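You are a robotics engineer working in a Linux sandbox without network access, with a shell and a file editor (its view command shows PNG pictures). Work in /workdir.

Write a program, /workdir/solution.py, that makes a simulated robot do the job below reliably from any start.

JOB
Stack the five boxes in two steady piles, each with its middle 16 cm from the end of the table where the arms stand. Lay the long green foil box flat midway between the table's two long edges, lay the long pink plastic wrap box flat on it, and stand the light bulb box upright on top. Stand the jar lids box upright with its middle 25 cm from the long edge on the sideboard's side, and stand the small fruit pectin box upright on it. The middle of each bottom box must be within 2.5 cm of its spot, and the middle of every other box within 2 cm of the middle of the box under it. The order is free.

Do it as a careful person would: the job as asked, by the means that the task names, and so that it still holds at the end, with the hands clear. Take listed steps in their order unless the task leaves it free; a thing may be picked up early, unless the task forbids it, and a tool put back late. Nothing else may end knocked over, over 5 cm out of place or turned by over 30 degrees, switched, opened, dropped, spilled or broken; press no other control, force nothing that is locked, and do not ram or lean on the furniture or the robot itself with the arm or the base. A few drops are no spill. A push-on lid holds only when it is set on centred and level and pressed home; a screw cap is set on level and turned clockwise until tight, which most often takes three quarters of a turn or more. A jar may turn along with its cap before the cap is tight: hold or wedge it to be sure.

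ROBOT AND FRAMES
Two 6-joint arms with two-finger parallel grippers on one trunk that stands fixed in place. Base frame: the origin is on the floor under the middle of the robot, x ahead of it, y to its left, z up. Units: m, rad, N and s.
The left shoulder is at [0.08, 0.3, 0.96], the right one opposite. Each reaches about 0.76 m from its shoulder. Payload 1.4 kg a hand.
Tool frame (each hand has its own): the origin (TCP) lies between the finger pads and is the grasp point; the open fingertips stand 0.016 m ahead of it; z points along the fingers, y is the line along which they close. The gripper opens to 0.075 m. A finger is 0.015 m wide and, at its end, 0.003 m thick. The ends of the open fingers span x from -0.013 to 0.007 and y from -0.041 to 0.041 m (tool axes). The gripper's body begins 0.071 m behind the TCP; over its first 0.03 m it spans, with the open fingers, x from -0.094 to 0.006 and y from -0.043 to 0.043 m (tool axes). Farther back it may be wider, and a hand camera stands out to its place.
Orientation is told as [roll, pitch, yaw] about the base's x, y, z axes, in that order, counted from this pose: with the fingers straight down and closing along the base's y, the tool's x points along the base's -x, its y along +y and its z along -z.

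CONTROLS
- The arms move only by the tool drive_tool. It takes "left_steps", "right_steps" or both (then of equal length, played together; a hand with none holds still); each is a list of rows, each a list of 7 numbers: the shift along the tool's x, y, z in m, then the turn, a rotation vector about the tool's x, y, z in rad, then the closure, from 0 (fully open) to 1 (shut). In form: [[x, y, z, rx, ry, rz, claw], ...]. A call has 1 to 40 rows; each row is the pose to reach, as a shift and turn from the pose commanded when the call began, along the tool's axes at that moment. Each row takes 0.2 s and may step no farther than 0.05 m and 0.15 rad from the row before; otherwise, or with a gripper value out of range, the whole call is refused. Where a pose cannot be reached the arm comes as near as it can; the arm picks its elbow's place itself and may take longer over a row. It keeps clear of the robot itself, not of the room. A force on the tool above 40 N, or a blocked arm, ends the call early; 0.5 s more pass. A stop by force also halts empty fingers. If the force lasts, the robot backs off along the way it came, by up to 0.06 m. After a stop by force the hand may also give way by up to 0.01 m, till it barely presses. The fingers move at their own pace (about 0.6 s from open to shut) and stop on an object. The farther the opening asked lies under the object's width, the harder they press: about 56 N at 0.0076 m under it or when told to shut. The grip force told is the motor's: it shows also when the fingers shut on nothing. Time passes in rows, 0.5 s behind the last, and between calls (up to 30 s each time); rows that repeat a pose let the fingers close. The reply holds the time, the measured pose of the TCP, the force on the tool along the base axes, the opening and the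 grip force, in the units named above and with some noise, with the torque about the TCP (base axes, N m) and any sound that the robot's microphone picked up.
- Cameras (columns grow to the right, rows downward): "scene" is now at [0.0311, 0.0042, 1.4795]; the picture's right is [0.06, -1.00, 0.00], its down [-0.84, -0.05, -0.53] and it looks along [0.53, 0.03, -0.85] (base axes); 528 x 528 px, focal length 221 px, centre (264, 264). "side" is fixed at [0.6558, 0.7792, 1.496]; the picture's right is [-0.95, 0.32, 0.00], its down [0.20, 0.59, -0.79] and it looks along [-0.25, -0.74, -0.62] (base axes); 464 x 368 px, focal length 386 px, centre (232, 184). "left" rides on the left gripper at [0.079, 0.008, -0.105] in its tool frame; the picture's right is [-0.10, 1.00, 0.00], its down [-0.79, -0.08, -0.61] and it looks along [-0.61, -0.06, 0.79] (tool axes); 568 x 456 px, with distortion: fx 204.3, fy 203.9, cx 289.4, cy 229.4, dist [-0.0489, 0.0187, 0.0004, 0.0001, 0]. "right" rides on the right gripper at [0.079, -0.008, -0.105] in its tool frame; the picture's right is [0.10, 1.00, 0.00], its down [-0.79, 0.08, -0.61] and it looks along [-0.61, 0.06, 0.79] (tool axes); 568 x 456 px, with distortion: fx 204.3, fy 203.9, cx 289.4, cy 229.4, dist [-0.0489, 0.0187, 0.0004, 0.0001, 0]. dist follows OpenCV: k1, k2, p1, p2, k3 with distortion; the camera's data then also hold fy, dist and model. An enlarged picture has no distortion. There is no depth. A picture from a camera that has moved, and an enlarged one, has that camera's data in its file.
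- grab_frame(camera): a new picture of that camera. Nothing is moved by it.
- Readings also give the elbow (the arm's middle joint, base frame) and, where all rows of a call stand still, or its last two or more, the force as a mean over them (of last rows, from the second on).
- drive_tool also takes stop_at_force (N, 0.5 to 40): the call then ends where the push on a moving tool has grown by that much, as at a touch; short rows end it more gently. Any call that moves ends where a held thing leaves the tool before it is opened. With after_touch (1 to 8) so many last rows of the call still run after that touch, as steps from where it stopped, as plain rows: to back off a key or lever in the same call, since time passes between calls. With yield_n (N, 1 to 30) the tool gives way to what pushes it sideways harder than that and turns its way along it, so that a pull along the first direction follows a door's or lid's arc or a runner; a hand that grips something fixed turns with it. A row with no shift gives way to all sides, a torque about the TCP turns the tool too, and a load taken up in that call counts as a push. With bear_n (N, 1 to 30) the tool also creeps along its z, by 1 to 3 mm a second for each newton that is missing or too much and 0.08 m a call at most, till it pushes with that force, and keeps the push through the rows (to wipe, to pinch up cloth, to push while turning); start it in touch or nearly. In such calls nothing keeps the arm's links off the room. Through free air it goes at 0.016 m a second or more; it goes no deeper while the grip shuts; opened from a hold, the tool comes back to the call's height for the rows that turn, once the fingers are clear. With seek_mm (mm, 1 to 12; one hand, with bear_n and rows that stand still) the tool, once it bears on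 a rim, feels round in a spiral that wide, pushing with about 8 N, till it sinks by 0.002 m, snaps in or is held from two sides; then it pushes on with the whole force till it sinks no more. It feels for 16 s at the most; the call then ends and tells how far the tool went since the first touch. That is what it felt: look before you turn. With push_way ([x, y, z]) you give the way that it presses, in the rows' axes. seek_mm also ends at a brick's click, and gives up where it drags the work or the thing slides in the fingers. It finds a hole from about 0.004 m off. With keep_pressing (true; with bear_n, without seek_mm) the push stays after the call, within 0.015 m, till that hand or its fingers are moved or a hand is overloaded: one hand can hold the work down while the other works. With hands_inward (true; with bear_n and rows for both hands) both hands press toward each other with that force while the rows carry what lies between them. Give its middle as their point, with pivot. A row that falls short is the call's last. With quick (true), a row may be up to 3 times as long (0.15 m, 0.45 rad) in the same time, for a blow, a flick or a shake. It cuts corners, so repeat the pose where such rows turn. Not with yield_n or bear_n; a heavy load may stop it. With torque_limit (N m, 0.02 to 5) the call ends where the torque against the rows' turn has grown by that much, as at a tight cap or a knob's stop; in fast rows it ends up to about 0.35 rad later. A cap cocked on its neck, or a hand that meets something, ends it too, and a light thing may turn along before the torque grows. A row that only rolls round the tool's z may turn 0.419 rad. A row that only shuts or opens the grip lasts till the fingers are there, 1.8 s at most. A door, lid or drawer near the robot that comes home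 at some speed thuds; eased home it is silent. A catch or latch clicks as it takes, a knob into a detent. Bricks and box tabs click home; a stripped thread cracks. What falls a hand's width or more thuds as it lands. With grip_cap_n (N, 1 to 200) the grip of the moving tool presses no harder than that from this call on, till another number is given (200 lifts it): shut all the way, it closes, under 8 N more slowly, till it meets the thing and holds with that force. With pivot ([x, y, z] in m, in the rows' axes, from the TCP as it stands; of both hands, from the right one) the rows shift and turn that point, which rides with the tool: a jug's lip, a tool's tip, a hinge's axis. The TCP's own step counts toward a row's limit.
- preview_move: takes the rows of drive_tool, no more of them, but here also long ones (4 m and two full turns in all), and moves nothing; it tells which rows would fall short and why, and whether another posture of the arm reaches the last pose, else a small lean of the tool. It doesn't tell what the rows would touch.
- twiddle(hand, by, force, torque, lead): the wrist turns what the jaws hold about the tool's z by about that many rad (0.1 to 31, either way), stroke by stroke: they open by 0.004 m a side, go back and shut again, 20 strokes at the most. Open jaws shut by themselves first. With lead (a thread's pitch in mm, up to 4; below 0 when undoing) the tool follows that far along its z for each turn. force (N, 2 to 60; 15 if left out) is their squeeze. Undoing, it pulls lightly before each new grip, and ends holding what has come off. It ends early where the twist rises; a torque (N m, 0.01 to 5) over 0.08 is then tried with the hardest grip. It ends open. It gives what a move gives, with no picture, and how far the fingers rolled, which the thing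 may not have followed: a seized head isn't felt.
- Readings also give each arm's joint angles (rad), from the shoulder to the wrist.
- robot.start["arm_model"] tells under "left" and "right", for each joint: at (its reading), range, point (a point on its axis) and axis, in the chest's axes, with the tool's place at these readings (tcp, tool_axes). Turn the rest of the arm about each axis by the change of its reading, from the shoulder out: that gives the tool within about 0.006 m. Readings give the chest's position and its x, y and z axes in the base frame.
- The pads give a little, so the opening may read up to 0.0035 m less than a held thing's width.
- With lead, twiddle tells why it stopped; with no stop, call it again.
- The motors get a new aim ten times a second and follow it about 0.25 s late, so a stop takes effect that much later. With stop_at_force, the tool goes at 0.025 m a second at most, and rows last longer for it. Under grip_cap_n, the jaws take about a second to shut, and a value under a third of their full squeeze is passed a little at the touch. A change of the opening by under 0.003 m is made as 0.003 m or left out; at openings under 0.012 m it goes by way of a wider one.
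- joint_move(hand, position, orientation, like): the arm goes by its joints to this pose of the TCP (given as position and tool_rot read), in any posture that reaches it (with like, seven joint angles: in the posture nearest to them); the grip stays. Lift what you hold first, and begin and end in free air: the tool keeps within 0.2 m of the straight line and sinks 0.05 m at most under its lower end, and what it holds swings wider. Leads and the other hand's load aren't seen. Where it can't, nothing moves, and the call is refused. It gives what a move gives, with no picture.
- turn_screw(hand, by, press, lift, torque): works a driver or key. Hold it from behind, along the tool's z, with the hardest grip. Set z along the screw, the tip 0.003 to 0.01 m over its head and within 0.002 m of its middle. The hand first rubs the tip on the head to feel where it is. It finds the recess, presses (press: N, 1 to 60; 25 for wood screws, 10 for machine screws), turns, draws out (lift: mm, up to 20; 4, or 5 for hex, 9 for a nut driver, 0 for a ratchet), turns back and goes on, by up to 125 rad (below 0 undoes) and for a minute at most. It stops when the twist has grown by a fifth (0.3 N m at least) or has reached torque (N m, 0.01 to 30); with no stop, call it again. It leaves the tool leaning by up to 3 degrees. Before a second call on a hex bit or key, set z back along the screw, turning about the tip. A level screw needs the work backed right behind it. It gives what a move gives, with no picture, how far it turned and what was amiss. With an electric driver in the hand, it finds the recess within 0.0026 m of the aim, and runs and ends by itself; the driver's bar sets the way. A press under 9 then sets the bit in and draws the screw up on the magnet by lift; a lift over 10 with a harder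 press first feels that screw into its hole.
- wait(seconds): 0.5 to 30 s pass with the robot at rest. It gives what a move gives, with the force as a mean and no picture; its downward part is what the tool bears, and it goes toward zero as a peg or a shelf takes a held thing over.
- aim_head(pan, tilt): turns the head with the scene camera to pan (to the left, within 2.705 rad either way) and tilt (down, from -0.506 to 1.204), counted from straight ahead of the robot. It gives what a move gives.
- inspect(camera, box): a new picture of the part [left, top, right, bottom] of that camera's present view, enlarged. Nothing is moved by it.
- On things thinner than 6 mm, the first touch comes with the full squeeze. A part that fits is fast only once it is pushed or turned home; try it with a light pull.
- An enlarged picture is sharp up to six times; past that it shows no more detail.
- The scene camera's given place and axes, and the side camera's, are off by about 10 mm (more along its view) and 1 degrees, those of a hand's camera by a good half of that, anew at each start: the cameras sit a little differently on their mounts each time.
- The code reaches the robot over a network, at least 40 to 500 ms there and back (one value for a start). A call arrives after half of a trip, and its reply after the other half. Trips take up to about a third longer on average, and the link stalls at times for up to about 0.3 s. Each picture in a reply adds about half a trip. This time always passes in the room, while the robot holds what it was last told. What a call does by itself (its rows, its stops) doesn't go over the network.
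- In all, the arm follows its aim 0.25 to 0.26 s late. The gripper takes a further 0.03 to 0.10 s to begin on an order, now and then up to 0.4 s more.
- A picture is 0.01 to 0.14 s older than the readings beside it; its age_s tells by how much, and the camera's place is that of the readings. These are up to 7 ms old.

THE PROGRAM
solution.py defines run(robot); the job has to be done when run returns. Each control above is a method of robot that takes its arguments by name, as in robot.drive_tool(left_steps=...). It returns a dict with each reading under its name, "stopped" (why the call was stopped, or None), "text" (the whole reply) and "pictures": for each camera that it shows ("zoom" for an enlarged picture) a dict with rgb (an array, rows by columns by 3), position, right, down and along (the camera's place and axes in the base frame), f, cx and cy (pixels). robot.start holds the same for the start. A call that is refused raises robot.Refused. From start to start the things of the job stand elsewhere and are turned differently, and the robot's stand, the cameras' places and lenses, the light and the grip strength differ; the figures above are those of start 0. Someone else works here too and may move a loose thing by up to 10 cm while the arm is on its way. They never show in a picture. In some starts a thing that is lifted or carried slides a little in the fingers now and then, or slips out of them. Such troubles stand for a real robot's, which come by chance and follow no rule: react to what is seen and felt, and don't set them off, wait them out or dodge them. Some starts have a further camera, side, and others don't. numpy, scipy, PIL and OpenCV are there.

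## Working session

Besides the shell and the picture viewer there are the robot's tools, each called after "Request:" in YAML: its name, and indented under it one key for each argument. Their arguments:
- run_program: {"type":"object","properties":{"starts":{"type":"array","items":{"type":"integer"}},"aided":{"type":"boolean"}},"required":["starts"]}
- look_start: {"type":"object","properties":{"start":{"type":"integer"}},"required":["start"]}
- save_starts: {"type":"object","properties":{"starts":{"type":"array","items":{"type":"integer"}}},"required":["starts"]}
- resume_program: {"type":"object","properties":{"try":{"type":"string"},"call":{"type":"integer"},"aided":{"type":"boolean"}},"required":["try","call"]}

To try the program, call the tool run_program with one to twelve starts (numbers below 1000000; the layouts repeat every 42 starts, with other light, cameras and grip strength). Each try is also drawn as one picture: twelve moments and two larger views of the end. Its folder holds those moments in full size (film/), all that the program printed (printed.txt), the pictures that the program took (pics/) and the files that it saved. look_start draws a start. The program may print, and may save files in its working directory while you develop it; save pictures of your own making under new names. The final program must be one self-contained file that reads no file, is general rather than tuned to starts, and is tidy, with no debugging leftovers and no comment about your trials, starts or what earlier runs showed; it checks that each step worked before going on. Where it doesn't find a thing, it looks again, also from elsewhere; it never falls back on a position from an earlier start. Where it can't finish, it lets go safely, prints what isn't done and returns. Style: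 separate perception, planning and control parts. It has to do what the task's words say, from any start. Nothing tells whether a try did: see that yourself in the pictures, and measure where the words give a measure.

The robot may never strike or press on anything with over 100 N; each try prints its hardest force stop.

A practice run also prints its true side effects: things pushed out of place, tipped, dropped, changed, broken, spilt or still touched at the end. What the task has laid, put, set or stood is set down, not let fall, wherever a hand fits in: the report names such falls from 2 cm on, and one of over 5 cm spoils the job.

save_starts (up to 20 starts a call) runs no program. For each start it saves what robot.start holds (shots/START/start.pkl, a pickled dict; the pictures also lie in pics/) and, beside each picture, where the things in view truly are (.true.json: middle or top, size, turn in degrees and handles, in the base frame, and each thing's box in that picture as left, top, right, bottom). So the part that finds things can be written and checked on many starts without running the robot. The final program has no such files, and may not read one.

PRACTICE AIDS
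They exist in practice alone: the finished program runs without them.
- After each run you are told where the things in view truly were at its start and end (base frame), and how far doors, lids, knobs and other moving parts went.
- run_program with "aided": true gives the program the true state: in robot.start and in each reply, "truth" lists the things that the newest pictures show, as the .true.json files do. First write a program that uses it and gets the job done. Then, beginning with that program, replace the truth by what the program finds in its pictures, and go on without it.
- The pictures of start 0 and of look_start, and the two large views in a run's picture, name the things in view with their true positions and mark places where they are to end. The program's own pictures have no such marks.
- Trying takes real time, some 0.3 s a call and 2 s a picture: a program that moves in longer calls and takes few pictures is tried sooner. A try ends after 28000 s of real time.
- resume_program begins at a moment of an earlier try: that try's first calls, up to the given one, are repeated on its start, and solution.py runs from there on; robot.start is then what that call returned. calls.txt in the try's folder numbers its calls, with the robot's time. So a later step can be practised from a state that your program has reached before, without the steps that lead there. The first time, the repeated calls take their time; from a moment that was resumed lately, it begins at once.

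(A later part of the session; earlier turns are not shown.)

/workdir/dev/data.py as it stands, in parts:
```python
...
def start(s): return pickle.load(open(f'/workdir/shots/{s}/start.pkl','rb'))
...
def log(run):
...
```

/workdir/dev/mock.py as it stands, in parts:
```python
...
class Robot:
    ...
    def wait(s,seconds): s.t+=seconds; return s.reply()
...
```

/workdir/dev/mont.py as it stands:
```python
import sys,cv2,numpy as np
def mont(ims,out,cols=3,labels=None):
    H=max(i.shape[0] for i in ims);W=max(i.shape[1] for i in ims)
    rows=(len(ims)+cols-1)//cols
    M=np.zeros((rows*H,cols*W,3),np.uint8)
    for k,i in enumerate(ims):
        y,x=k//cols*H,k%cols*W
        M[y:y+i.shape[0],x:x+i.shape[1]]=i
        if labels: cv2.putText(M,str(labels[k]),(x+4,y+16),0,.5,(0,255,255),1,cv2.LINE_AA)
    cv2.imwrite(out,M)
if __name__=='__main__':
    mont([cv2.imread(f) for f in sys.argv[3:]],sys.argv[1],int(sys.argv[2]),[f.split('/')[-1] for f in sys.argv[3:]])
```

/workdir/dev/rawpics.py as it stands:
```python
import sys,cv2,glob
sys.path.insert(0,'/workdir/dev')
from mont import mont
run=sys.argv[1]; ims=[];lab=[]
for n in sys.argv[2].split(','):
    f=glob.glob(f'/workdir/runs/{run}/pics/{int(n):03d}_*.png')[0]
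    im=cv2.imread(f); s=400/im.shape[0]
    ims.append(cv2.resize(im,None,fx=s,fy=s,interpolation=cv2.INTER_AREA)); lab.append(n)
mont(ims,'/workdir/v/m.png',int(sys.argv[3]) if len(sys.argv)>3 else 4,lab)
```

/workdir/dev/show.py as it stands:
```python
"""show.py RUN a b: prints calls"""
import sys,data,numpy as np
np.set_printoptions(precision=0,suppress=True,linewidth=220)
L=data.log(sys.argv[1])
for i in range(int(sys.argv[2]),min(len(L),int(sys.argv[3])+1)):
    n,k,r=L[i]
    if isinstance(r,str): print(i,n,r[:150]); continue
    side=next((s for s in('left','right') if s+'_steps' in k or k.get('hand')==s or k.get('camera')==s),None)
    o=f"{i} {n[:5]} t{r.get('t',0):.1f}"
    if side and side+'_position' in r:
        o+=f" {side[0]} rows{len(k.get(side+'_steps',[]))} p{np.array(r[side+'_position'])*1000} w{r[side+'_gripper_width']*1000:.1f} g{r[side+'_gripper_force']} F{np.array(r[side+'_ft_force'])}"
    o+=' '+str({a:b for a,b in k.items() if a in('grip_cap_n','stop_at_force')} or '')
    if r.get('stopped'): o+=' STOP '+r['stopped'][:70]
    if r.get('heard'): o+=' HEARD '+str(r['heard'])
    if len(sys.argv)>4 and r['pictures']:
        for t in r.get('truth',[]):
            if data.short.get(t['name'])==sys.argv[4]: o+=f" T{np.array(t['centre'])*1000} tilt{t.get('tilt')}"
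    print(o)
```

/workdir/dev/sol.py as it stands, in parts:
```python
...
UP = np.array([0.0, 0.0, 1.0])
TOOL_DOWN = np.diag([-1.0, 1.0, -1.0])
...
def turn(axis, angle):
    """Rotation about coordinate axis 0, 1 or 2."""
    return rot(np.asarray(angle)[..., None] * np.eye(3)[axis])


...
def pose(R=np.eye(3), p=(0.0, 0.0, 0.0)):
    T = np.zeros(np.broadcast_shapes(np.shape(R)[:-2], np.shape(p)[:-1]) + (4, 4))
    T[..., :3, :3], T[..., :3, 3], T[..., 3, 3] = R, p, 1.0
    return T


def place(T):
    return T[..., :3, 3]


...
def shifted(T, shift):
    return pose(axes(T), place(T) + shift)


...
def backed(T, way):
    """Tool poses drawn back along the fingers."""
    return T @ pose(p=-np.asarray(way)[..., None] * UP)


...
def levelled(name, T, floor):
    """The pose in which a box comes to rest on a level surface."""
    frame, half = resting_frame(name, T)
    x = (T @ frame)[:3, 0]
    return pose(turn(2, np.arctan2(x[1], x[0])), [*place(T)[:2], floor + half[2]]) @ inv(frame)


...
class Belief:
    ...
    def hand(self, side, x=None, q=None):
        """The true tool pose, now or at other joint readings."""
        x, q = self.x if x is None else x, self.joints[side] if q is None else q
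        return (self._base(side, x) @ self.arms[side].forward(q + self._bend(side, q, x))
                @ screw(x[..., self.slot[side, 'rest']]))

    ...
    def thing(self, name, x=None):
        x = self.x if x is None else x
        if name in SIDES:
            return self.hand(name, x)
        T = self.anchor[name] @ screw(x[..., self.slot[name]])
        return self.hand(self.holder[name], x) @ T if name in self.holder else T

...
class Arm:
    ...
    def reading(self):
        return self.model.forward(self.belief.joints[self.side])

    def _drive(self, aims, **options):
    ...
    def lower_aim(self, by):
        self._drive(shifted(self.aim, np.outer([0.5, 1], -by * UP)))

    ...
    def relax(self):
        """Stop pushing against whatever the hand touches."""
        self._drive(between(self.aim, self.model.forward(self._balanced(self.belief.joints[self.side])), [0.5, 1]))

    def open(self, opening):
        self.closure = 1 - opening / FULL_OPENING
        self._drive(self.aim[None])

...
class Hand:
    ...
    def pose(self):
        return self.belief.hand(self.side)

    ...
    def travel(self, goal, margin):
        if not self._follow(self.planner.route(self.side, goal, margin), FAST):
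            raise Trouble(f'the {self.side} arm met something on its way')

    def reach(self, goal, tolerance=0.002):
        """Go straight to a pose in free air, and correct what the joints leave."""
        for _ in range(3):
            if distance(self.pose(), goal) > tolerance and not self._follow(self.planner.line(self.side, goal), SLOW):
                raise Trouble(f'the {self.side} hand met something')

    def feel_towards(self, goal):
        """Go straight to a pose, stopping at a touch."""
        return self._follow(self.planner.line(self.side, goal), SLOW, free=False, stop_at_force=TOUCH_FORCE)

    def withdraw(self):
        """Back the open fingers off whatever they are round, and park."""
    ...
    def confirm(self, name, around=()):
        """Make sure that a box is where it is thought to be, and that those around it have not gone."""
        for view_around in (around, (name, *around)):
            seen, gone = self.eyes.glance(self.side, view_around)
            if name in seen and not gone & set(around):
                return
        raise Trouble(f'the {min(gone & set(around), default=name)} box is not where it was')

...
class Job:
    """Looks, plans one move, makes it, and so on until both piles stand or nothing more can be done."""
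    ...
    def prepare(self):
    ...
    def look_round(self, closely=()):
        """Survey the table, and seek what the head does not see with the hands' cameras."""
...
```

View /workdir/v/m.png

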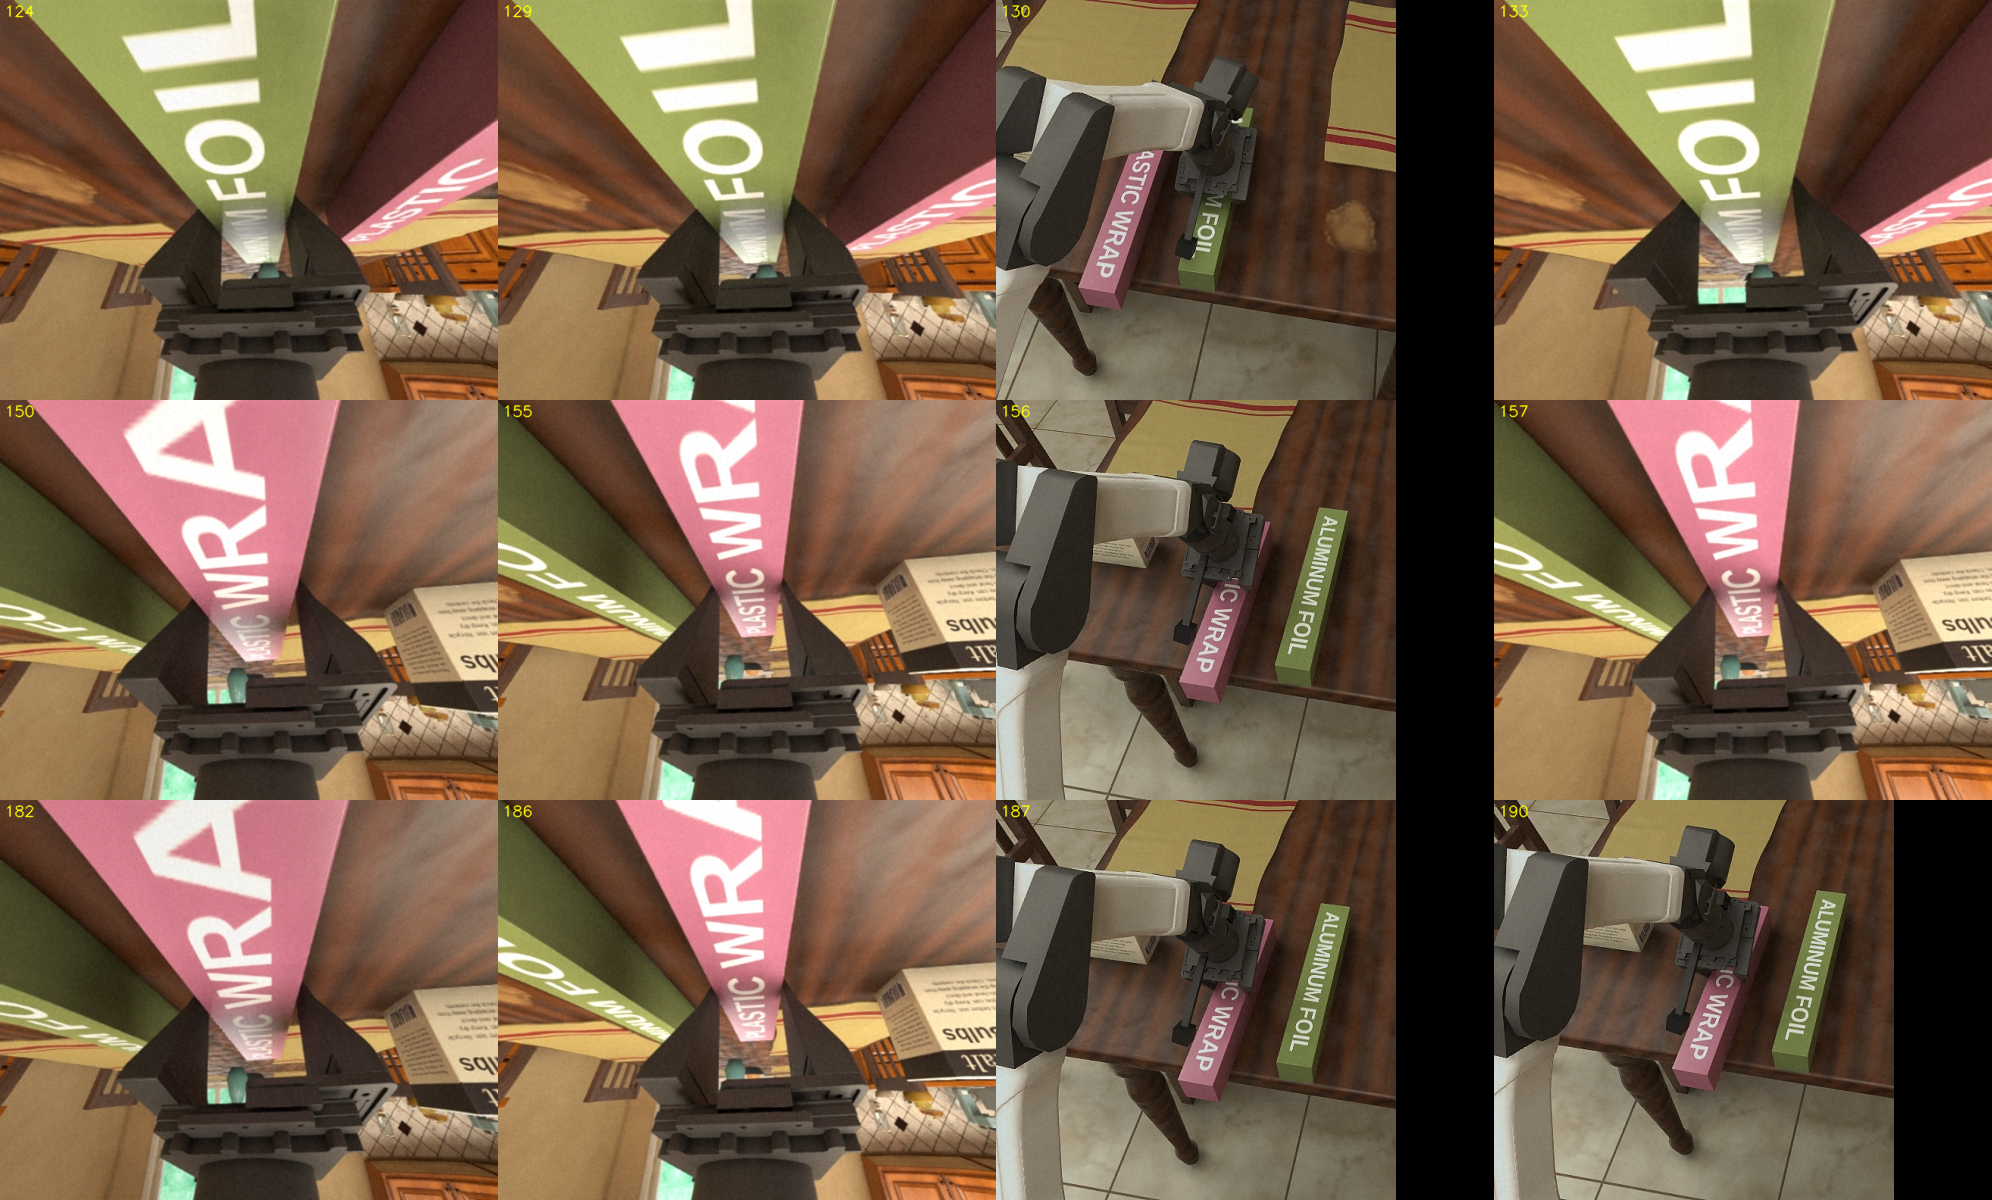

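```bash
cd /workdir/dev && python3 rawpics.py 027_start106 207,213,217,218,225,226,227,310 4
```

```text
(no output)
```

View /workdir/v/m.png

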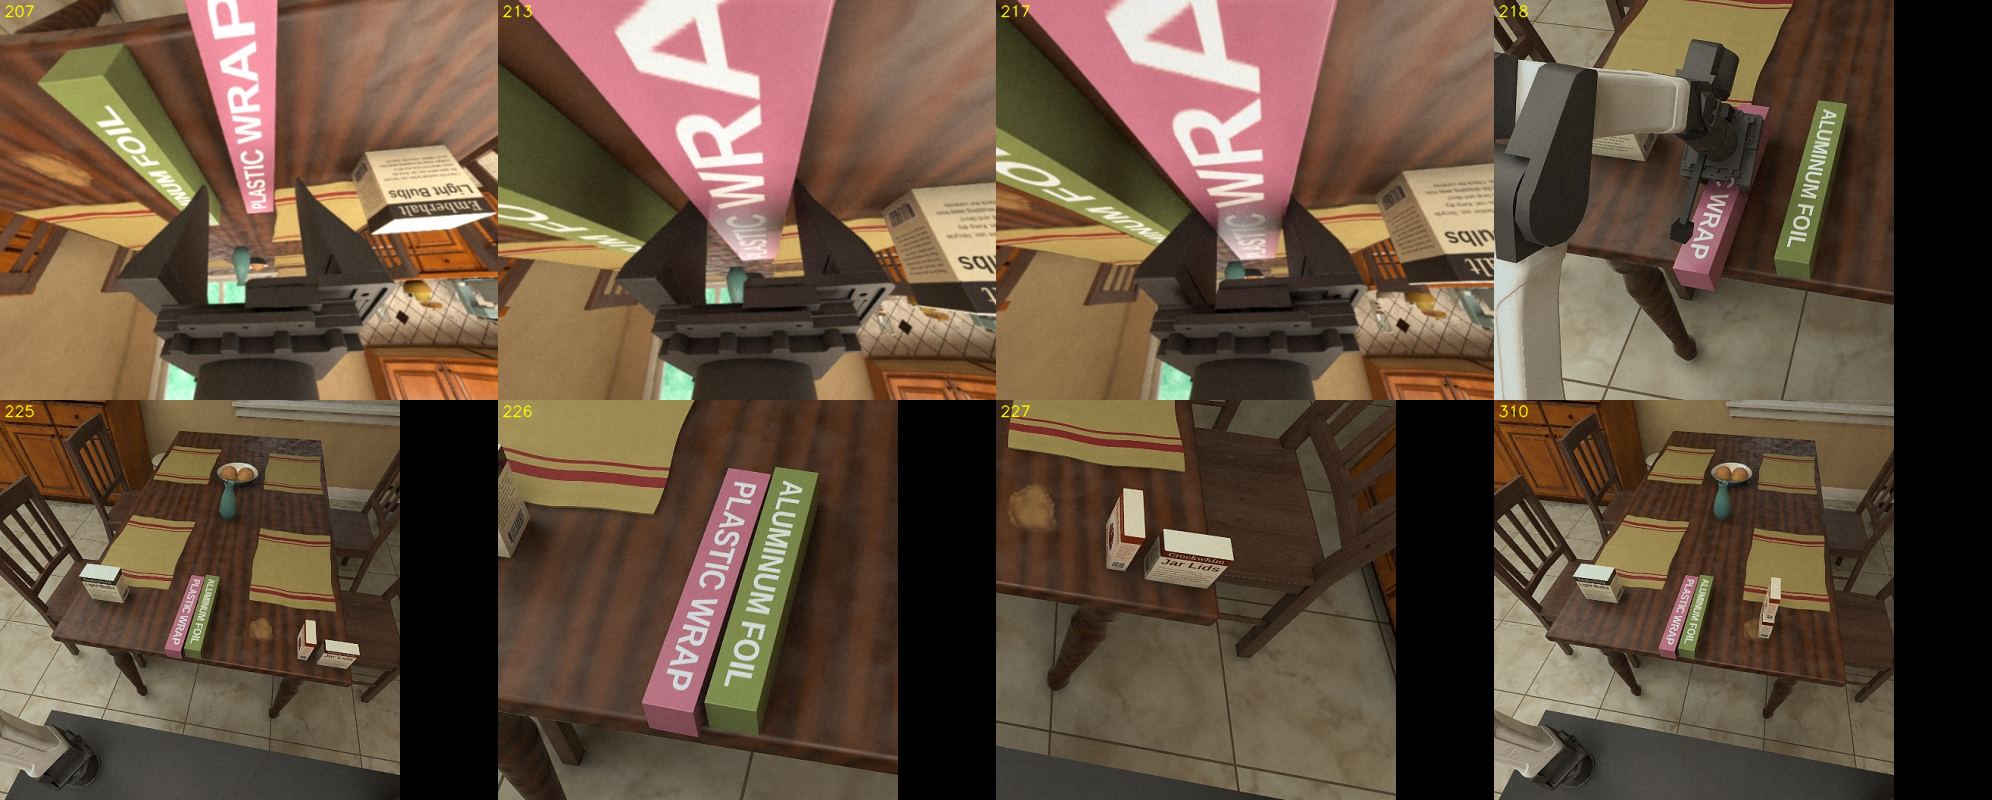

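```bash
cd /workdir/dev && export OMP_NUM_THREADS=1 OPENBLAS_NUM_THREADS=1; for r in 023 024 026 028; do python3 slides.py $r; done
```

```text
023_start19 foil@109 t+74 [-3. -7.  3.] tilt0 h20 F34.6 | bulbs@263 t+11 [7. 5. 1.] tilt0 h25 F10.8
023_start40 lids@144 t+19 [-1. -8. -0.] tilt1 h19 F17.0 | pectin@178 t+7 [ 2. -5. -6.] tilt3 h38 F15.3 | bulbs@224 t+15 [-6. -0.  6.] tilt1 h25 F11.0
023_start55 lids@169 t+9 [ 2. -3. -6.] tilt2 h12 F18.2 | pectin@200 t+3 [  1.  -1. -23.] tilt4 h0 F15.5 | pectin@233 t+8 [-3.  4.  1.] tilt1 h134 F18.1 | bulbs@263 t+2 [-2.  2. -6.] tilt2 h14 F10.0 | bulbs@266 t+11 [ 10.   4. -27.] tilt2 h0 F9.8
023_start63 bulbs@244 t+3 [-2.  1. -9.] tilt1 h20 F8.8
023_start67 foil@59 t+10 [ -1.  -5. -33.] tilt4 h0 F34.2 | lids@143 t+11 [-6. -1. -3.] tilt2 h24 F20.6
023_start68 foil@99 t+11 [ 4. -4.  0.] tilt1 h28 F27.7 | wrap@138 t+8 [ 0.  1. -7.] tilt1 h87 F30.4 | lids@174 t+11 [-2. -3. -6.] tilt4 h19 F18.8 | pectin@226 t+36 [-3. -0.  7.] tilt9 h36 F16.0 | pectin@288 t+2 [  1.  -1. -23.] tilt1 h2 F14.0 | pectin@425 t+2 [ -0.  -1. -21.] tilt0 h2 F14.6 | pectin@793 t+2 [ 1. -0. -6.] tilt1 h19 F14.2
023_start69 lids@178 t+11 [ 2.  3. -4.] tilt2 h18 F20.0 | pectin@215 t+10 [-0.  2. -8.] tilt2 h122 F15.4
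023_start70 wrap@103 t+15 [-1. -1. -5.] tilt0 h50 F31.6
023_start72 foil@106 t+10 [-0. -4.  2.] tilt1 h27 F30.6 | lids@213 t+12 [ 1. -6. -4.] tilt1 h13 F19.8 | bulbs@292 t+12 [ 4. -5.  1.] tilt1 h21 F9.6
023_start74 lids@196 t+10 [ 0. -7. -1.] tilt1 h17 F19.3
024_start68 foil@94 t+11 [ 4. -4.  1.] tilt1 h28 F30.9 | lids@164 t+11 [ -1.  -2. -10.] tilt6 h14 F18.0 | bulbs@235 t+3 [ 5. 11. -5.] tilt12 h3 F8.7 | bulbs@241 t+16 [ 6.  2. -1.] tilt5 h14 F9.0 | bulbs@280 t+13 [ 0. -0. -8.] tilt3 h134 F12.8
024_start77 lids@140 t+12 [ 5. -2.  0.] tilt1 h26 F19.9
024_start78 foil@61 t+12 [-2. -5.  0.] tilt0 h25 F34.5 | lids@134 t+11 [ 3. -6. -4.] tilt3 h33 F24.1 | pectin@169 t+3 [  0.   1. -18.] tilt8 h1 F15.1 | bulbs@241 t+13 [4. 3. 2.] tilt0 h25 F11.6
024_start79 foil@62 t+9 [ -8.  -5. -26.] tilt0 h0 F32.7 | lids@133 t+13 [-2. -5. -1.] tilt1 h17 F19.7 | pectin@167 t+7 [  2.   3. -19.] tilt9 h107 F14.5 | bulbs@207 t+10 [-3.  4. -5.] tilt1 h29 F7.4
024_start80 foil@59 t+11 [-1.  6. -2.] tilt1 h27 F29.6 | lids@136 t+8 [-5.  9.  2.] tilt0 h23 F19.6 | bulbs@206 t+11 [ 4.  5. -1.] tilt0 h25 F10.8
024_start81 wrap@64 t+16 [ 1.  1. -5.] tilt0 h0 F33.5 | foil@90 t+3 [ -3.  -1. -16.] tilt5 h3 F34.9 | foil@94 t+7 [-1. -3. -4.] tilt5 h2 F35.3 | foil@127 t+8 [ 1. -2. -7.] tilt2 h5 F31.6 | pectin@237 t+13 [-1.  1. -6.] tilt1 h123 F15.9 | bulbs@271 t+12 [ -0.  -0. -24.] tilt0 h0 F10.8
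024_start82 wrap@95 t+7 [  5.   2. -27.] tilt1 h0 F34.5 | lids@185 t+13 [-0. -7.  1.] tilt1 h27 F17.7 | bulbs@264 t+15 [-7.  1.  7.] tilt1 h26 F10.9 | bulbs@267 t+20 [-2. -4. -2.] tilt0 h139 F11.2
024_start83 lids@163 t+10 [ 5. -7. -1.] tilt0 h26 F18.6
024_start85 foil@60 t+10 [-2. -4.  1.] tilt1 h22 F29.9 | lids@135 t+15 [ 4. -7. -1.] tilt1 h20 F19.2 | bulbs@221 t+11 [ 3.  6. -0.] tilt0 h25 F10.6
026_start86 lids@186 t+15 [ 1. -6. -3.] tilt1 h21 F19.5
026_start88 wrap@135 t+8 [ 1.  6. -1.] tilt1 h95 F31.8 | lids@171 t+10 [ 4. -8. -3.] tilt0 h27 F18.4 | bulbs@248 t+10 [4. 4. 1.] tilt0 h26 F10.3
026_start89 bulbs@222 t+9 [ 2.  1. -6.] tilt2 h17 F10.0 | bulbs@254 t+7 [ 1.  1. -6.] tilt2 h34 F10.1
026_start90 foil@94 t+8 [-3. -7.  2.] tilt1 h19 F31.9 | wrap@131 t+9 [ 1.  7. -2.] tilt1 h92 F34.7 | lids@166 t+11 [-1.  5. -2.] tilt1 h16 F18.2 | bulbs@236 t+12 [ 6.  9. -1.] tilt0 h26 F7.1
026_start92 foil@108 t+12 [-1.  3. -4.] tilt1 h27 F27.4 | lids@175 t+3 [ -1.  -3. -21.] tilt0 h3 F21.8 | lids@207 t+11 [ 3.  4. -2.] tilt0 h26 F21.8 | pectin@247 t+14 [-1.  3. -8.] tilt3 h120 F14.2
026_start93 wrap@59 t+7 [  2.  -5. -25.] tilt0 h0 F31.7 | foil@98 t+8 [-2. -7.  2.] tilt0 h28 F28.1 | wrap@132 t+7 [-1.  5. -6.] tilt3 h83 F30.8 | bulbs@259 t+13 [  7. -13.   1.] tilt2 h21 F8.6 | bulbs@293 t+7 [-1.  8.  1.] tilt1 h26 F10.5
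026_start94 lids@170 t+10 [-5.  7. -1.] tilt1 h16 F18.4
026_start95 lids@140 t+26 [ 0. -6. -1.] tilt0 h24 F20.5
026_start96 lids@128 t+11 [-1. -5. -8.] tilt2 h13 F19.2
026_start97 lids@189 t+13 [ 1. -6.  0.] tilt1 h21 F19.1
028_start106 wrap@57 t+10 [5. 0. 3.] tilt0 h24 F33.5 | lids@167 t+18 [ 4. -4. -9.] tilt3 h15 F17.8 | bulbs@256 t+4 [ 6.  3. -0.] tilt1 h21 F7.9 | bulbs@262 t+20 [-7. -0. 14.] tilt0 h26 F10.3 | bulbs@295 t+8 [  2.  -5. -29.] tilt0 h0 F10.5
```

```bash
cd /workdir/runs && ls -d */ | cut -c1-3 | uniq -c | tr '\n' ' '; echo; for f in 0{1[2-9],2[0-9]}*/printed.txt; do if grep -q -i -E "slipped out|Not in place|Giving up" $f; then echo "== $f"; grep -i -E "slipped out|Not in place|Giving up|Both piles" $f | cut -c1-150; fi; done
```

```text
      1 004       1 005       1 006       8 007      10 008       4 009       1 010       8 011      12 012      12 013      12 014       1 015       1 016       1 017       1 018       1 019       1 020      12 021      12 022      12 023      12 024       4 025      12 026      12 027       1 028 
== 012_start17/printed.txt
Not in place: foil, wrap, bulbs.
== 012_start22/printed.txt
Not in place: foil, wrap, lids, pectin, bulbs.
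== 012_start3/printed.txt
Not in place: bulbs.
== 012_start9/printed.txt
Planning anew: the lids box slipped out of the fingers.
Both piles stand.
== 013_start22/printed.txt
Not in place: bulbs.
== 013_start45/printed.txt
Giving up: the table was not found.
Not in place: foil, wrap, lids, pectin, bulbs.
== 013_start59/printed.txt
Giving up: the table was not found.
Not in place: foil, wrap, lids, pectin, bulbs.
== 014_start36/printed.txt
Planning anew: the wrap box slipped out of the fingers.
Both piles stand.
== 014_start59/printed.txt
Planning anew: the wrap box slipped out of the fingers.
Both piles stand.
== 022_start55/printed.txt
Planning anew: the wrap box slipped out of the fingers.
Planning anew: the wrap box slipped out of the fingers.
Not in place: foil, wrap, bulbs.
== 023_start55/printed.txt
Planning anew: the bulbs box slipped out of the fingers.
Both piles stand.
== 023_start68/printed.txt
Not in place: lids, pectin, bulbs.
== 025_start68/printed.txt
Planning anew: the bulbs box slipped out of the fingers.
Giving up: injected crash.
Not in place: bulbs.
== 025_start77/printed.txt
Giving up: injected crash.
Not in place: bulbs.
== 025_start83/printed.txt
Giving up: injected crash.
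Not in place: bulbs.
== 025_start84/printed.txt
Giving up: injected crash.
Not in place: bulbs.
== 027_start106/printed.txt
Planning anew: the wrap box slipped out of the fingers.
Not in place: wrap, bulbs.
```

```bash
cd /workdir/dev && ls; cat ../runs/022_start55/printed.txt | tail -22 | cut -c1-200; python3 show.py 022_start55 0 400 wrap | grep -E "tilt|HEARD" | cut -c1-150 | awk 'NR>20' | head -60
```

```text
build.sh
ch1.py
ch2.py
ch3.py
cl.py
cm.py
data.py
dbg1.py
dbg2.py
e1.py
e2.py
e3.py
e4.py
e5.py
ed.py
exp.py
f1.py
final_a5378c4e.py
fits.py
fr.py
fr2.py
fr3.py
fr4.py
g1.py
g2.py
g3.py
gl
gl1.py
gl2.py
gl3.py
gl4.py
gl5.py
gl6.py
gl7.py
gl8.py
grips.py
h1.py
h2.py
h3.py
h4.py
kin.py
mats.py
mini.py
mk.py
mock.py
mont.py
moved.py
mt.py
o1
o2
p1.py
pics.py
r22.py
r22b.py
rawpics.py
reach.py
rec.py
replay.py
rq.py
rq2.py
show.py
slides.py
sol.py
src_070a
sv.py
t1.py
t2.py
t3.py
t3b.py
t4.py
t5.py
t6.py
tb.py
trk.py
unused.py
vers
w1.py
w2.py
w3.py
w4.py
x.sh
Planning anew: the wrap box has slid too far in the fingers.
[dev] cloth {'wrap': 'left'} 0.0
Planning anew: the wrap box slipped out of the fingers.
Planning anew: there is no room for the fingers at the wrap box.
Planning anew: the wrap box slipped out of the fingers.
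[dev] cloth {'lids': 'right'} 0.0
Not in place: foil, wrap, bulbs.
[dev] real 947s cpu 226s sim 766s calls 335 pics 154
39 inspe t0.0  T[570. 119. 785.] tilt0
40 inspe t0.0  T[570. 119. 785.] tilt0
44 grab_ t0.0  T[570. 119. 785.] tilt0
46 grab_ t0.0  T[570. 119. 785.] tilt0
47 inspe t0.0  T[570. 119. 785.] tilt0
49 grab_ t0.0  T[570. 119. 785.] tilt0
53 grab_ t0.0  T[571. 117. 795.] tilt1
54 inspe t0.0  T[571. 117. 795.] tilt1
55 grab_ t0.0  T[571. 117. 795.] tilt1
56 inspe t0.0  T[571. 117. 795.] tilt1
62 grab_ t0.0  T[571. 117. 785.] tilt0
67 inspe t0.0  T[571. 117. 785.] tilt0
68 inspe t0.0  T[571. 117. 785.] tilt0
69 inspe t0.0  T[571. 117. 785.] tilt0
73 grab_ t0.0  T[571. 117. 785.] tilt0
75 grab_ t0.0  T[571. 117. 785.] tilt0
76 inspe t0.0  T[571. 117. 785.] tilt0
78 grab_ t0.0  T[571. 117. 785.] tilt0
82 grab_ t0.0  T[572. 117. 804.] tilt0
83 inspe t0.0  T[572. 117. 804.] tilt0
85 grab_ t0.0  T[487. 170. 805.] tilt1
86 inspe t0.0  T[487. 170. 805.] tilt1
88 grab_ t0.0  T[488. 170. 796.] tilt0
92 grab_ t0.0  T[491. 170. 785.] tilt0
93 inspe t0.0  T[491. 170. 785.] tilt0
96 grab_ t0.0  T[492. 170. 785.] tilt0
101 inspe t0.0  T[492. 170. 785.] tilt0
102 inspe t0.0  T[492. 170. 785.] tilt0
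103 inspe t0.0  T[492. 170. 785.] tilt0
107 grab_ t0.0  T[492. 170. 785.] tilt0
109 grab_ t0.0  T[492. 170. 785.] tilt0
110 inspe t0.0  T[492. 170. 785.] tilt0
113 grab_ t0.0  T[492. 170. 785.] tilt0
117 grab_ t0.0  T[492. 170. 785.] tilt0
118 inspe t0.0  T[492. 170. 785.] tilt0
120 grab_ t0.0  T[492. 170. 785.] tilt0
121 inspe t0.0  T[492. 170. 785.] tilt0
124 grab_ t0.0  T[492. 170. 785.] tilt0
128 grab_ t0.0  T[492. 170. 785.] tilt0
129 inspe t0.0  T[492. 170. 785.] tilt0
132 grab_ t0.0  T[492. 170. 785.] tilt0
137 inspe t0.0  T[492. 170. 785.] tilt0
138 inspe t0.0  T[492. 170. 785.] tilt0
139 inspe t0.0  T[492. 170. 785.] tilt0
142 grab_ t0.0  T[492. 170. 785.] tilt0
144 grab_ t0.0  T[492. 170. 785.] tilt0
145 inspe t0.0  T[492. 170. 785.] tilt0
147 grab_ t0.0  T[492. 170. 785.] tilt0
151 grab_ t0.0  T[490. 171. 806.] tilt1
152 inspe t0.0  T[490. 171. 806.] tilt1
153 inspe t0.0  T[491. 171. 806.] tilt1
155 inspe t0.0  T[471. 165. 804.] tilt1
162 inspe t0.0  T[467. 144. 785.] tilt90
163 inspe t0.0  T[467. 144. 785.] tilt90
164 inspe t0.0  T[467. 144. 785.] tilt90
167 grab_ t0.0  T[467. 144. 785.] tilt90
169 grab_ t0.0  T[528. 113. 785.] tilt90
170 inspe t0.0  T[528. 113. 785.] tilt90
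171 inspe t0.0  T[528. 113. 785.] tilt90
175 inspe t0.0  T[528. 113. 785.] tilt90
```

```bash
cd /workdir/dev && cat replay.py mock.py data.py | cut -c1-220
```

```text
"""replay.py RUN [from to] [-i call,call]  re-runs the program on a logged try and prints beliefs against truth"""
import sys,importlib,os,numpy as np,cv2,data
from mont import mont
sys.path.insert(0,'/workdir/dev/vers')
np.set_printoptions(precision=0,suppress=True,linewidth=220)
class End(BaseException): pass
class Replay:
    class Refused(Exception): pass
    def __init__(s,run,last):
        s.L=data.log(run); s.i=0; s.last=last; s.start=s.fill(s.L[0][2]); s.truth={}; s.div=False
    def fill(s,r):
        r=dict(r); r['pictures']={c:data.load(p) for c,p in r['pictures'].items()}; return r
    def __getattr__(s,name):
        def call(**kw):
            s.i+=1
            if s.i>=len(s.L) or s.i>s.last: raise End
            n,k,r=s.L[s.i]
            if n!=name: print('DIVERGED',s.i,n,name); raise End
            if isinstance(r,str): raise s.Refused(r)
            if r['pictures']: s.truth={data.short[t['name']]:t for t in r.get('truth',[]) if t['name'] in data.short}
            if r.get('stopped') or r.get('heard'): print(s.i,'STOP',(r['stopped'] or '')[:110],r.get('heard'))
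            return s.fill(r)
        return call
def draw(S,v,poses,scale=1):
    im=cv2.resize(np.clip(v.rgb[...,::-1],0,255).astype(np.uint8),None,fx=scale,fy=scale,interpolation=cv2.INTER_CUBIC)
    im[cv2.resize(v.valid,None,fx=scale,fy=scale)<.5,0]=140
    for n in poses:
        t=S.Trace(v,n,poses); d,s,seen=t.edges(v,2)
        for p,a,b,c in zip(t.pixels,d,s,seen):
            if np.abs(p).max()<2000: cv2.circle(im,tuple(int(v) for v in ((p+.5)*scale-.5)*8),11,(0,255,0) if b>0 and abs(a)<1.5 else (0,0,255) if c else (255,255,0),-1,cv2.LINE_AA,3)
    return im
def replay(run,first=0,last=10**6,show=(),module=None,quiet=False,hook=None):
    f=f'/workdir/runs/{run}/sol_used.txt'
    S=importlib.import_module(module or open(f).read().strip()); R=Replay(run,last); ims=[]; labels=[]; saved=[]
    def patch(cls,name,fn):
        old=getattr(cls,name); saved.append((cls,name,old)); setattr(cls,name,lambda *a,**k: fn(old,*a,**k))
    def observe(old,e,view,*a,**k):
        pre=e.belief.expect(view.camera,e.belief.boxes())[0] if R.i in show and e.belief.boxes() else None
        sg=old(e,view,*a,**k); b=e.belief
        if hook: hook(S,R,e,view,sg)
        if R.i>=first and not quiet:
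            o=[]
            for n,x in sg.items():
                if x.seen>40:
                    t=R.truth.get(n); T=b.thing(n); s=f"{n[0]}{'*' if n in b.holder else ''}{x.seen:.0f}/{x.share*100:.0f}"
                    if t and n!='table' and (n in b.holder or not x.good): s+=f"{(S.place(T)-t['centre'])*1000}t{np.degrees(np.arccos(min(1,T[2,2]))):.0f}/{t.get('tilt')}"
                    o.append(s)
            print(R.i,view.camera[0],' '.join(o))
        if R.i in show:
            ims.append(draw(S,view,{n:x.fitted for n,x in sg.items()} or pre or {})); labels.append(R.i)
        return sg
    patch(S.Eyes,'observe',observe)
    def carry(old,j,*a):
        m=a[-1]
        if R.i>=first and not quiet:
            T=j.belief.thing(m.name); G=S.inv(S.resting_frame(m.name,T)[0])@m.grasp
            print(f'== {R.i} {m.name} {m.side} tilt {np.degrees(np.arccos(-G[2,2])):.0f} off {G[0,3]*1000:.0f} open {m.opening*1000:.0f} cost {m.cost:.1f} from {S.place(T)*1000} to {S.place(m.target)*1000}')
        return old(j,*a)
    patch(S.Job,'carry_out',carry)
    def feel(old,h,goal,*a,**k):
        r=old(h,goal,*a,**k)
        if R.i>=first and not quiet:
            n=h.belief.held_by(h.side); T=h.pose(); s=f'{R.i} feel miss {(S.place(T)-S.place(goal))*1000} {np.degrees(S.norm(S.rotvec(S.axes(T)@S.axes(goal).T))):.1f}deg F {np.array(R.L[R.i][2][h.side+"_ft_force"])}'
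            if n: U=h.belief.thing(n); s+=f' gap {(S.bottom_of(n,U)-h.planner.layout().floor_under(n,U))*1000:.1f}'
            print(s)
        return r
    patch(S.Hand,'feel_towards',feel)
    def find(old,e,view,names,*a,**k):
        r=old(e,view,names,*a,**k)
        if names and R.i>=first and not quiet: print(R.i,'find',view.camera,list(names),a,list(k),'->',{n:S.place(e.belief.thing(n))*1000 for n in r})
        return r
    patch(S.Eyes,'find',find)
    try: S.run(R)
    except End: pass
    for c,n,o in saved: setattr(c,n,o)
    if ims: mont(ims,'/workdir/v/m.png',min(3,len(ims)),labels)
if __name__=='__main__':
    a=sys.argv[1:]; show=(); module=None
    if '-i' in a: k=a.index('-i'); show=[int(x) for x in a[k+1].split(',')]; del a[k:k+2]
    if '-m' in a: k=a.index('-m'); module=a[k+1]; del a[k:k+2]
    replay(a[0],*map(int,a[1:]),show=show,module=module)
"""kinematic mock: perfect perception, friction, no contact. checks control logic, routes and clearances"""
import sys,time,pickle
import numpy as np, sol, data
from sol import *
np.set_printoptions(precision=3,suppress=True,linewidth=200)
def truepose(n,t): return pose(turn(2,np.radians(t['yaw']+(90 if n in('foil','wrap') else 0))),t['centre'])
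def table_of(s):
    t=pickle.load(open('../v/tabs.pkl','rb'))[s%42]
    return np.round(t/.05)*.05
import os; CLING=bool(os.environ.get('CLING'))
class Robot:
    class Refused(Exception): pass
    def __init__(s,k):
        s.start=data.start(k); s.b=Belief(s.start); s.q=dict(s.b.joints); s.cmd={h:s.b.arms[h].forward(s.q[h]) for h in SIDES}; s.w={h:.075 for h in SIDES}
        t=table_of(k); s.things={'table':pose(p=(t[0]+.85,t[1],.7475))}
        for n,t in data.truth(k).items():
            if n!='table': s.things[n]=levelled(n,truepose(n,t),.76)
        s.held={}; s.t=0; s.calls=0; s.worst={}; s.phase=''; s.P=Planner(s.b); s.maxh={}
    def reply(s):
        r={'stopped':None}
        for h in SIDES:
            T=s.b.arms[h].forward(s.q[h]); r[h+'_position']=place(T); r[h+'_tool_rot']=tool_rpy(T); r[h+'_gripper_width']=s.w[h]
        return r
    def step(s,h,T):
        a=s.b.arms[h]; q,spare=a.inverse(T)
        if spare<0 or a.room(q)<0: s.worst['UNREACH']=min(spare,a.room(q))
        if h in s.held: q=q+Arm.GIVE*(a.torques(q,MASS[s.held[h][0]],place(s.held[h][1]))-a.torques(q))
        s.q[h]=np.clip(s.q[h],q-Arm.FRICTION,q+Arm.FRICTION); U=a.forward(s.q[h])
        if h in s.held:
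            n,G=s.held[h]; d=Layout(s.things).floor_under(n,s.things[n])-lowest_point(n,U@G)
            if 0<d<.03: U=shifted(U,d*UP); s.q[h]=a.inverse(U)[0]
        balls=np.vstack(gripper_parts(s.w[h])); name=None
        if h in s.held:
            name,G=s.held[h]; s.things[name]=U@G
            s.maxh[name]=max(s.maxh.get(name,0),bottom_of(name,s.things[name])-.76)
            for o,V in s.things.items():
                if o not in(name,'table'):
                    g=gap_between(name,s.things[name],o,V)
                    if SUPPORT[name]!=o and SUPPORT[o]!=name and g<.008: s.worst[name+'-'+o]=min(s.worst.get(name+'-'+o,1),g)
        for o,V in s.things.items():
            if o!=name:
                g=clearance(U,balls,[(V,HALF[o])])
                if g<.002: s.worst[h+'-'+o]=min(s.worst.get(h+'-'+o,1),g)
    def drive_tool(s,left_steps=None,right_steps=None,**kw):
        h='left' if left_steps else 'right'; rows=np.array(left_steps or right_steps); s.calls+=1
        d=np.diff(np.vstack([np.zeros(7),rows]),axis=0)
        if len(rows)>40 or norm(d[:,:3]).max()>.05 or norm(d[:,3:6]).max()>.15: raise s.Refused(f'{len(rows)} {norm(d[:,:3]).max()} {norm(d[:,3:6]).max()}')
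        C=s.cmd[h]; w=.075*(1-rows[0,6]); U=s.b.arms[h].forward(s.q[h])
        if w<.001 and h not in s.held:
            for n in BOXES:
                if box_distance(place(U),s.things[n],HALF[n])<0.003:
                    s.b.joints[h]=s.q[h]; s.b.put(n,s.things[n],np.zeros((6,6))); s.held[h]=(n,inv(U)@s.things[n]); s.b.forget(n); s.w[h]=2*resting_frame(n,s.things[n])[1][1]-.002
            if h not in s.held: s.w[h]=0
        elif w>.001:
            if h in s.held:
                n=s.held.pop(h)[0]; s.things[n]=levelled(n,s.things[n],Layout(s.things).floor_under(n,s.things[n]))
            s.w[h]=w
        for r in rows:
            s.cmd[h]=C@pose(rot(r[3:6]),r[:3]); s.step(h,s.cmd[h]); s.t+=.2
        s.t+=.7; return s.reply()
    def wait(s,seconds): s.t+=seconds; return s.reply()
    def joint_move(s,hand,position,orientation):
        s.cmd[hand]=tool_pose(position,orientation); s.step(hand,s.cmd[hand]); s.t+=1; return s.reply()
class Fake(Eyes):
    def __init__(s,robot,belief): s.robot,s.belief=robot,belief
    def sync(s):
        for n,T in s.robot.things.items():
            h=s.belief.holder.get(n); s.belief.put(n,inv(s.belief.hand(h))@T if h else T,np.zeros((6,6)),h)
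    def locate_table(s): s.sync(); return True
    def survey(s,closely=()): s.sync()
    def glance(s,side,around=()): s.sync(); return set(BOXES),set()
    def calibrate_mount(s,side):
        b=s.belief; st=s.robot.start; b.mount[side]=inv(tool_pose(st[side+'_position'],st[side+'_tool_rot']))@camera_pose(st['pictures'][side]); return True
    def snapshot(s,c): return None
    def cloth_beside(s,n): return place(s.belief.thing(n))+[.15,-.04,-.025] if n in('foil','wrap') else None
    def watch_cloth(s,p):
        s.k=getattr(s,'k',0)+1; return lambda:s.k%2==1 and CLING
    def observe(s,v,**k): return {n:Sighting(0,0,0,500,500,1) for n in BOXES}
sol.Eyes=Fake
if __name__=='__main__':
    for k in map(int,sys.argv[1:]):
        r=Robot(k); t0=time.time(); moves=[]
        co=Job.carry_out
        def carry(self,n,m,co=co): moves.append(m.name[0]+m.side[0].upper()+f"{m.cost:.0f}"); return co(self,n,m)
        Job.carry_out=carry; print(k,end=' '); run(r); Job.carry_out=co
        print('   ',' '.join(moves),f'sim {r.t:.0f}s calls {r.calls} cpu {time.time()-t0:.0f}s',{a:round(float(b)*1000,1) for a,b in r.worst.items()},'h',[int(r.maxh.get(n,0)*1000) for n in BOXES],flush=True)
import pickle,json,glob,numpy as np
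short={'box of aluminum foil':'foil','box of fruit pectin':'pectin','box of jar lids':'lids','box of light bulbs':'bulbs','box of plastic wrap':'wrap','dining table':'table'}
def start(s): return pickle.load(open(f'/workdir/shots/{s}/start.pkl','rb'))
def truth(s):
    T={}
    for f in glob.glob(f'/workdir/shots/{s}/pics/*.true.json'):
        for t in json.load(open(f))['things']:
            if t['name'] in short: T[short[t['name']]]=t
    return T
import cv2,os
def log(run):
    out=[]
    with open(f'/workdir/runs/{run}/log.pkl','rb') as f:
        while True:
            try: out.append(pickle.load(f))
            except EOFError: break
    files=sorted(glob.glob(f'/workdir/runs/{run}/pics/*.png'),key=lambda f:int(f.split('/')[-1].split('_')[0]))
    files=[f for f in files if not os.path.basename(f).startswith('000')]
    k=0
    for name,kw,r in out:
        if not isinstance(r,dict): continue
        for c,p in r['pictures'].items():
            if name=='start': p['file']=f'/workdir/runs/{run}/pics/000_{c}.png'
            else:
                p['file']=files[k]; assert c in files[k],(c,files[k]); k+=1
            p['camera']=kw.get('camera',c)
    return out
def load(p):
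    p=dict(p); p['rgb']=cv2.imread(p['file'])[...,::-1].copy(); return p
```

```bash
cd /workdir/dev && python3 show.py 022_start55 175 400 wrap | grep -E "tilt|HEARD" | cut -c1-150 | awk '{k=$4$5$6$7; if(k!=p) print; p=k}' | head -40; python3 - <<'E'
import data
L=data.log('022_start55')
z=[i for i,(n,k,r) in enumerate(L) if n=='inspect' and k['camera']=='scene']
print(z[-40:])
for i in z[::-1]:
    t=[t for t in L[i][2]['truth'] if 'wrap' in t['name'] or 'foil' in t['name']]
    if t: print(i,t); break
E
```

```text
175 inspe t0.0  T[528. 113. 785.] tilt90
193 grab_ t0.0  T[528. 114. 806.] tilt90
194 inspe t0.0  T[528. 114. 807.] tilt90
201 inspe t0.0  T[476.  63. 835.] tilt90
[155, 162, 163, 164, 170, 171, 175, 176, 177, 185, 194, 201, 202, 203, 204, 205, 206, 207, 224, 231, 238, 239, 241, 244, 251, 259, 260, 261, 262, 263, 281, 287, 294, 297, 304, 311, 312, 313, 314, 315]
315 [{'name': 'box of aluminum foil', 'centre': [0.46, 0.049, 0.785], 'size': [0.05, 0.31, 0.05], 'yaw': 90.0, 'tilt': 0, 'foot_top_z': [0.76, 0.81]}, {'name': 'box of plastic wrap', 'centre': [0.476, 0.063, 0.835], 'size': [0.05, 0.31, 0.05], 'yaw': -91.0, 'tilt': 90, 'foot_top_z': [0.81, 0.86]}]
```

```bash
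cd /workdir/dev && cat > /tmp/exp1.py <<'E'
import pickle
def run(robot):
    s=robot.start
    print(sorted(s.keys()), list(s['pictures']))
    r=robot.grab_frame(camera='scene')
    for t in r['truth']: print(t['name'],t.get('centre'),t.get('yaw'),t.get('tilt'))
    print({k:v for k,v in s.items() if k not in ('pictures','truth','arm_model','text')})
E
cp /tmp/exp1.py ../solution.py
```

```text
(no output)
```

Request:
resume_program:
  try: "027_start106"
  call: 188
  aided: true

```text
start 106: the program ran to its end; ended at 379 s after 1 calls; force stops 0; side effects: wrap box was dropped, not set down; picture: runs/029_start106/film.png
truly, at the start (base frame, m): box of aluminum foil middle [0.552, 0.019, 0.787], turned 92.0 degrees; dining table top [1.25, 0.15, 0.76], turned 90.0 degrees; box of plastic wrap middle [0.633, 0.164, 0.785], turned 90.0 degrees; box of light bulbs middle [0.604, 0.501, 0.817], turned 90.0 degrees; box of jar lids middle [0.463, -0.269, 0.805], turned 90.0 degrees; box of fruit pectin middle [0.494, -0.182, 0.81], turned 180.0 degrees
truly, at the end (base frame, m): box of aluminum foil middle [0.559, 0.146, 0.785], turned 89.0 degrees; box of plastic wrap middle [0.549, 0.2, 0.785], turned 88.0 degrees; box of light bulbs middle [0.604, 0.501, 0.817], turned 90.0 degrees; box of jar lids middle [0.463, -0.269, 0.805], turned 90.0 degrees; box of fruit pectin middle [0.494, -0.182, 0.81], turned 180.0 degrees
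['arm_model', 'chest axes', 'chest position', 'head pan, tilt', 'left_elbow', 'left_ft_force', 'left_gripper_force', 'left_gripper_width', 'left_joint angles', 'left_position', 'left_tool_rot', 'left_wrist_torque', 'pictures', 'right_elbow', 'right_ft_force', 'right_gripper_force', 'right_gripper_width', 'right_joint angles', 'right_position', 'right_tool_rot', 'right_wrist_torque', 'stopped', 't', 'text', 'truth'] []
box of aluminum foil [0.559, 0.146, 0.785] 89.0 0
dining table None 90.0 None
box of plastic wrap [0.549, 0.2, 0.785] 88.0 0
box of light bulbs [0.604, 0.501, 0.817] 90.0 0
box of jar lids [0.463, -0.269, 0.805] 90.0 0
box of fruit pectin [0.494, -0.182, 0.81] 180.0 0
{'stopped': None, 't': 378.3, 'left_position': [0.2007, 0.5202, 1.0409], 'left_tool_rot': [0.0, -0.107, 1.002], 'left_ft_force': [1.5, -0.4, 2.0], 'left_wrist_torque': [0.01, 0.01, 0.01], 'left_gripper_width': 0.0615, 'left_gripper_force': 0.1, 'left_joint angles': [-1.002, 0.056, 0.0, 1.51, 1.468, 1.571, 0.0], 'left_elbow': [0.0791, 0.329, 1.2239], 'right_position': [0.1999, -0.5197, 1.04], 'right_tool_rot': [-0.002, -0.101, -0.997], 'right_ft_force': [0.0, -1.0, 1.0], 'right_wrist_torque': [0.03, 0.01, 0.04], 'right_gripper_width': 0.0751, 'right_gripper_force': 0.0, 'right_joint angles': [-1.002, 0.058, 0.0, 1.513, 1.47, 1.573, -0.005], 'right_elbow': [0.079, -0.3301, 1.224], 'chest position': [-0.0001, 0.0002, 0.96], 'chest axes': [[1.0, 0.0, 0.0], [0.0, 1.0, 0.0], [0.0, 0.0, 1.0]], 'head pan, tilt': [0.15, 0.948]}
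```

```bash
cd /workdir/dev && cat > res.py <<'E'

# ---- resume harness ----
class _Resumed:
    def __init__(s,robot):
        s._r=robot; s.Refused=robot.Refused; s.start=dict(robot.start)
        if not s.start['pictures']:
            s.start['pictures']={c:robot.grab_frame(camera=c)['pictures'][c] for c in ('scene','left','right')}
    def __getattr__(s,n): return getattr(s._r,n)
E
cat > /tmp/exp2.py <<'E'

def run(robot):
    np.set_printoptions(precision=1,suppress=True,linewidth=200)
    robot=_Resumed(robot); job=Job(robot); job.prepare(); job.look_round()
    b=job.belief; hand=job.hands['left']; arm=hand.arm; P=job.planner
    def truth(tag):
        r=robot.grab_frame(camera='left'); w=robot.wait(seconds=.5)
        print(tag,'tool',place(hand.pose())*1000,'aim-read',(place(arm.aim)-place(arm.reading()))*1000,'F',w['left_ft_force'],
              [(t['name'][7:11],t['centre'],t['yaw'],t['tilt']) for t in r['truth'] if 'wrap' in t['name'] or 'foil' in t['name']])
    for press,way in ((0.015,.04),(0.03,.04)):
        T=levelled('wrap',b.thing('wrap'),.76); print(place(T)*1000)
        yaw=np.arctan2(T[1,0],T[0,0]); yaw=(yaw+np.pi/2)%np.pi-np.pi/2
        tool=pose(turn(2,yaw)@turn(1,-0.2)@TOOL_DOWN,place(T)+[0,-0.008,0.025+0.016])
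        arm.open(0.014)
        hand.travel(backed(tool,0.07),0.035); hand.confirm('wrap'); hand.reach(shifted(tool,0.012*UP),0.003); truth('above')
        hand.feel_towards(shifted(tool,-0.004*UP)); truth('touch')
        arm.lower_aim(press); truth('press')
        for k in range(3):
            arm._drive(shifted(arm.aim,np.outer(np.arange(1,5)/4,[0,way/2,0]))); truth('drag')
        arm.relax(); truth('relax'); hand.way_out=0.03; hand.withdraw(); job.look_round(['wrap'])
        print({n:place(b.thing(n))*1000 for n in ('wrap','foil')})
E
cat sol.py res.py /tmp/exp2.py > ../solution.py
```

```text
(no output)
```

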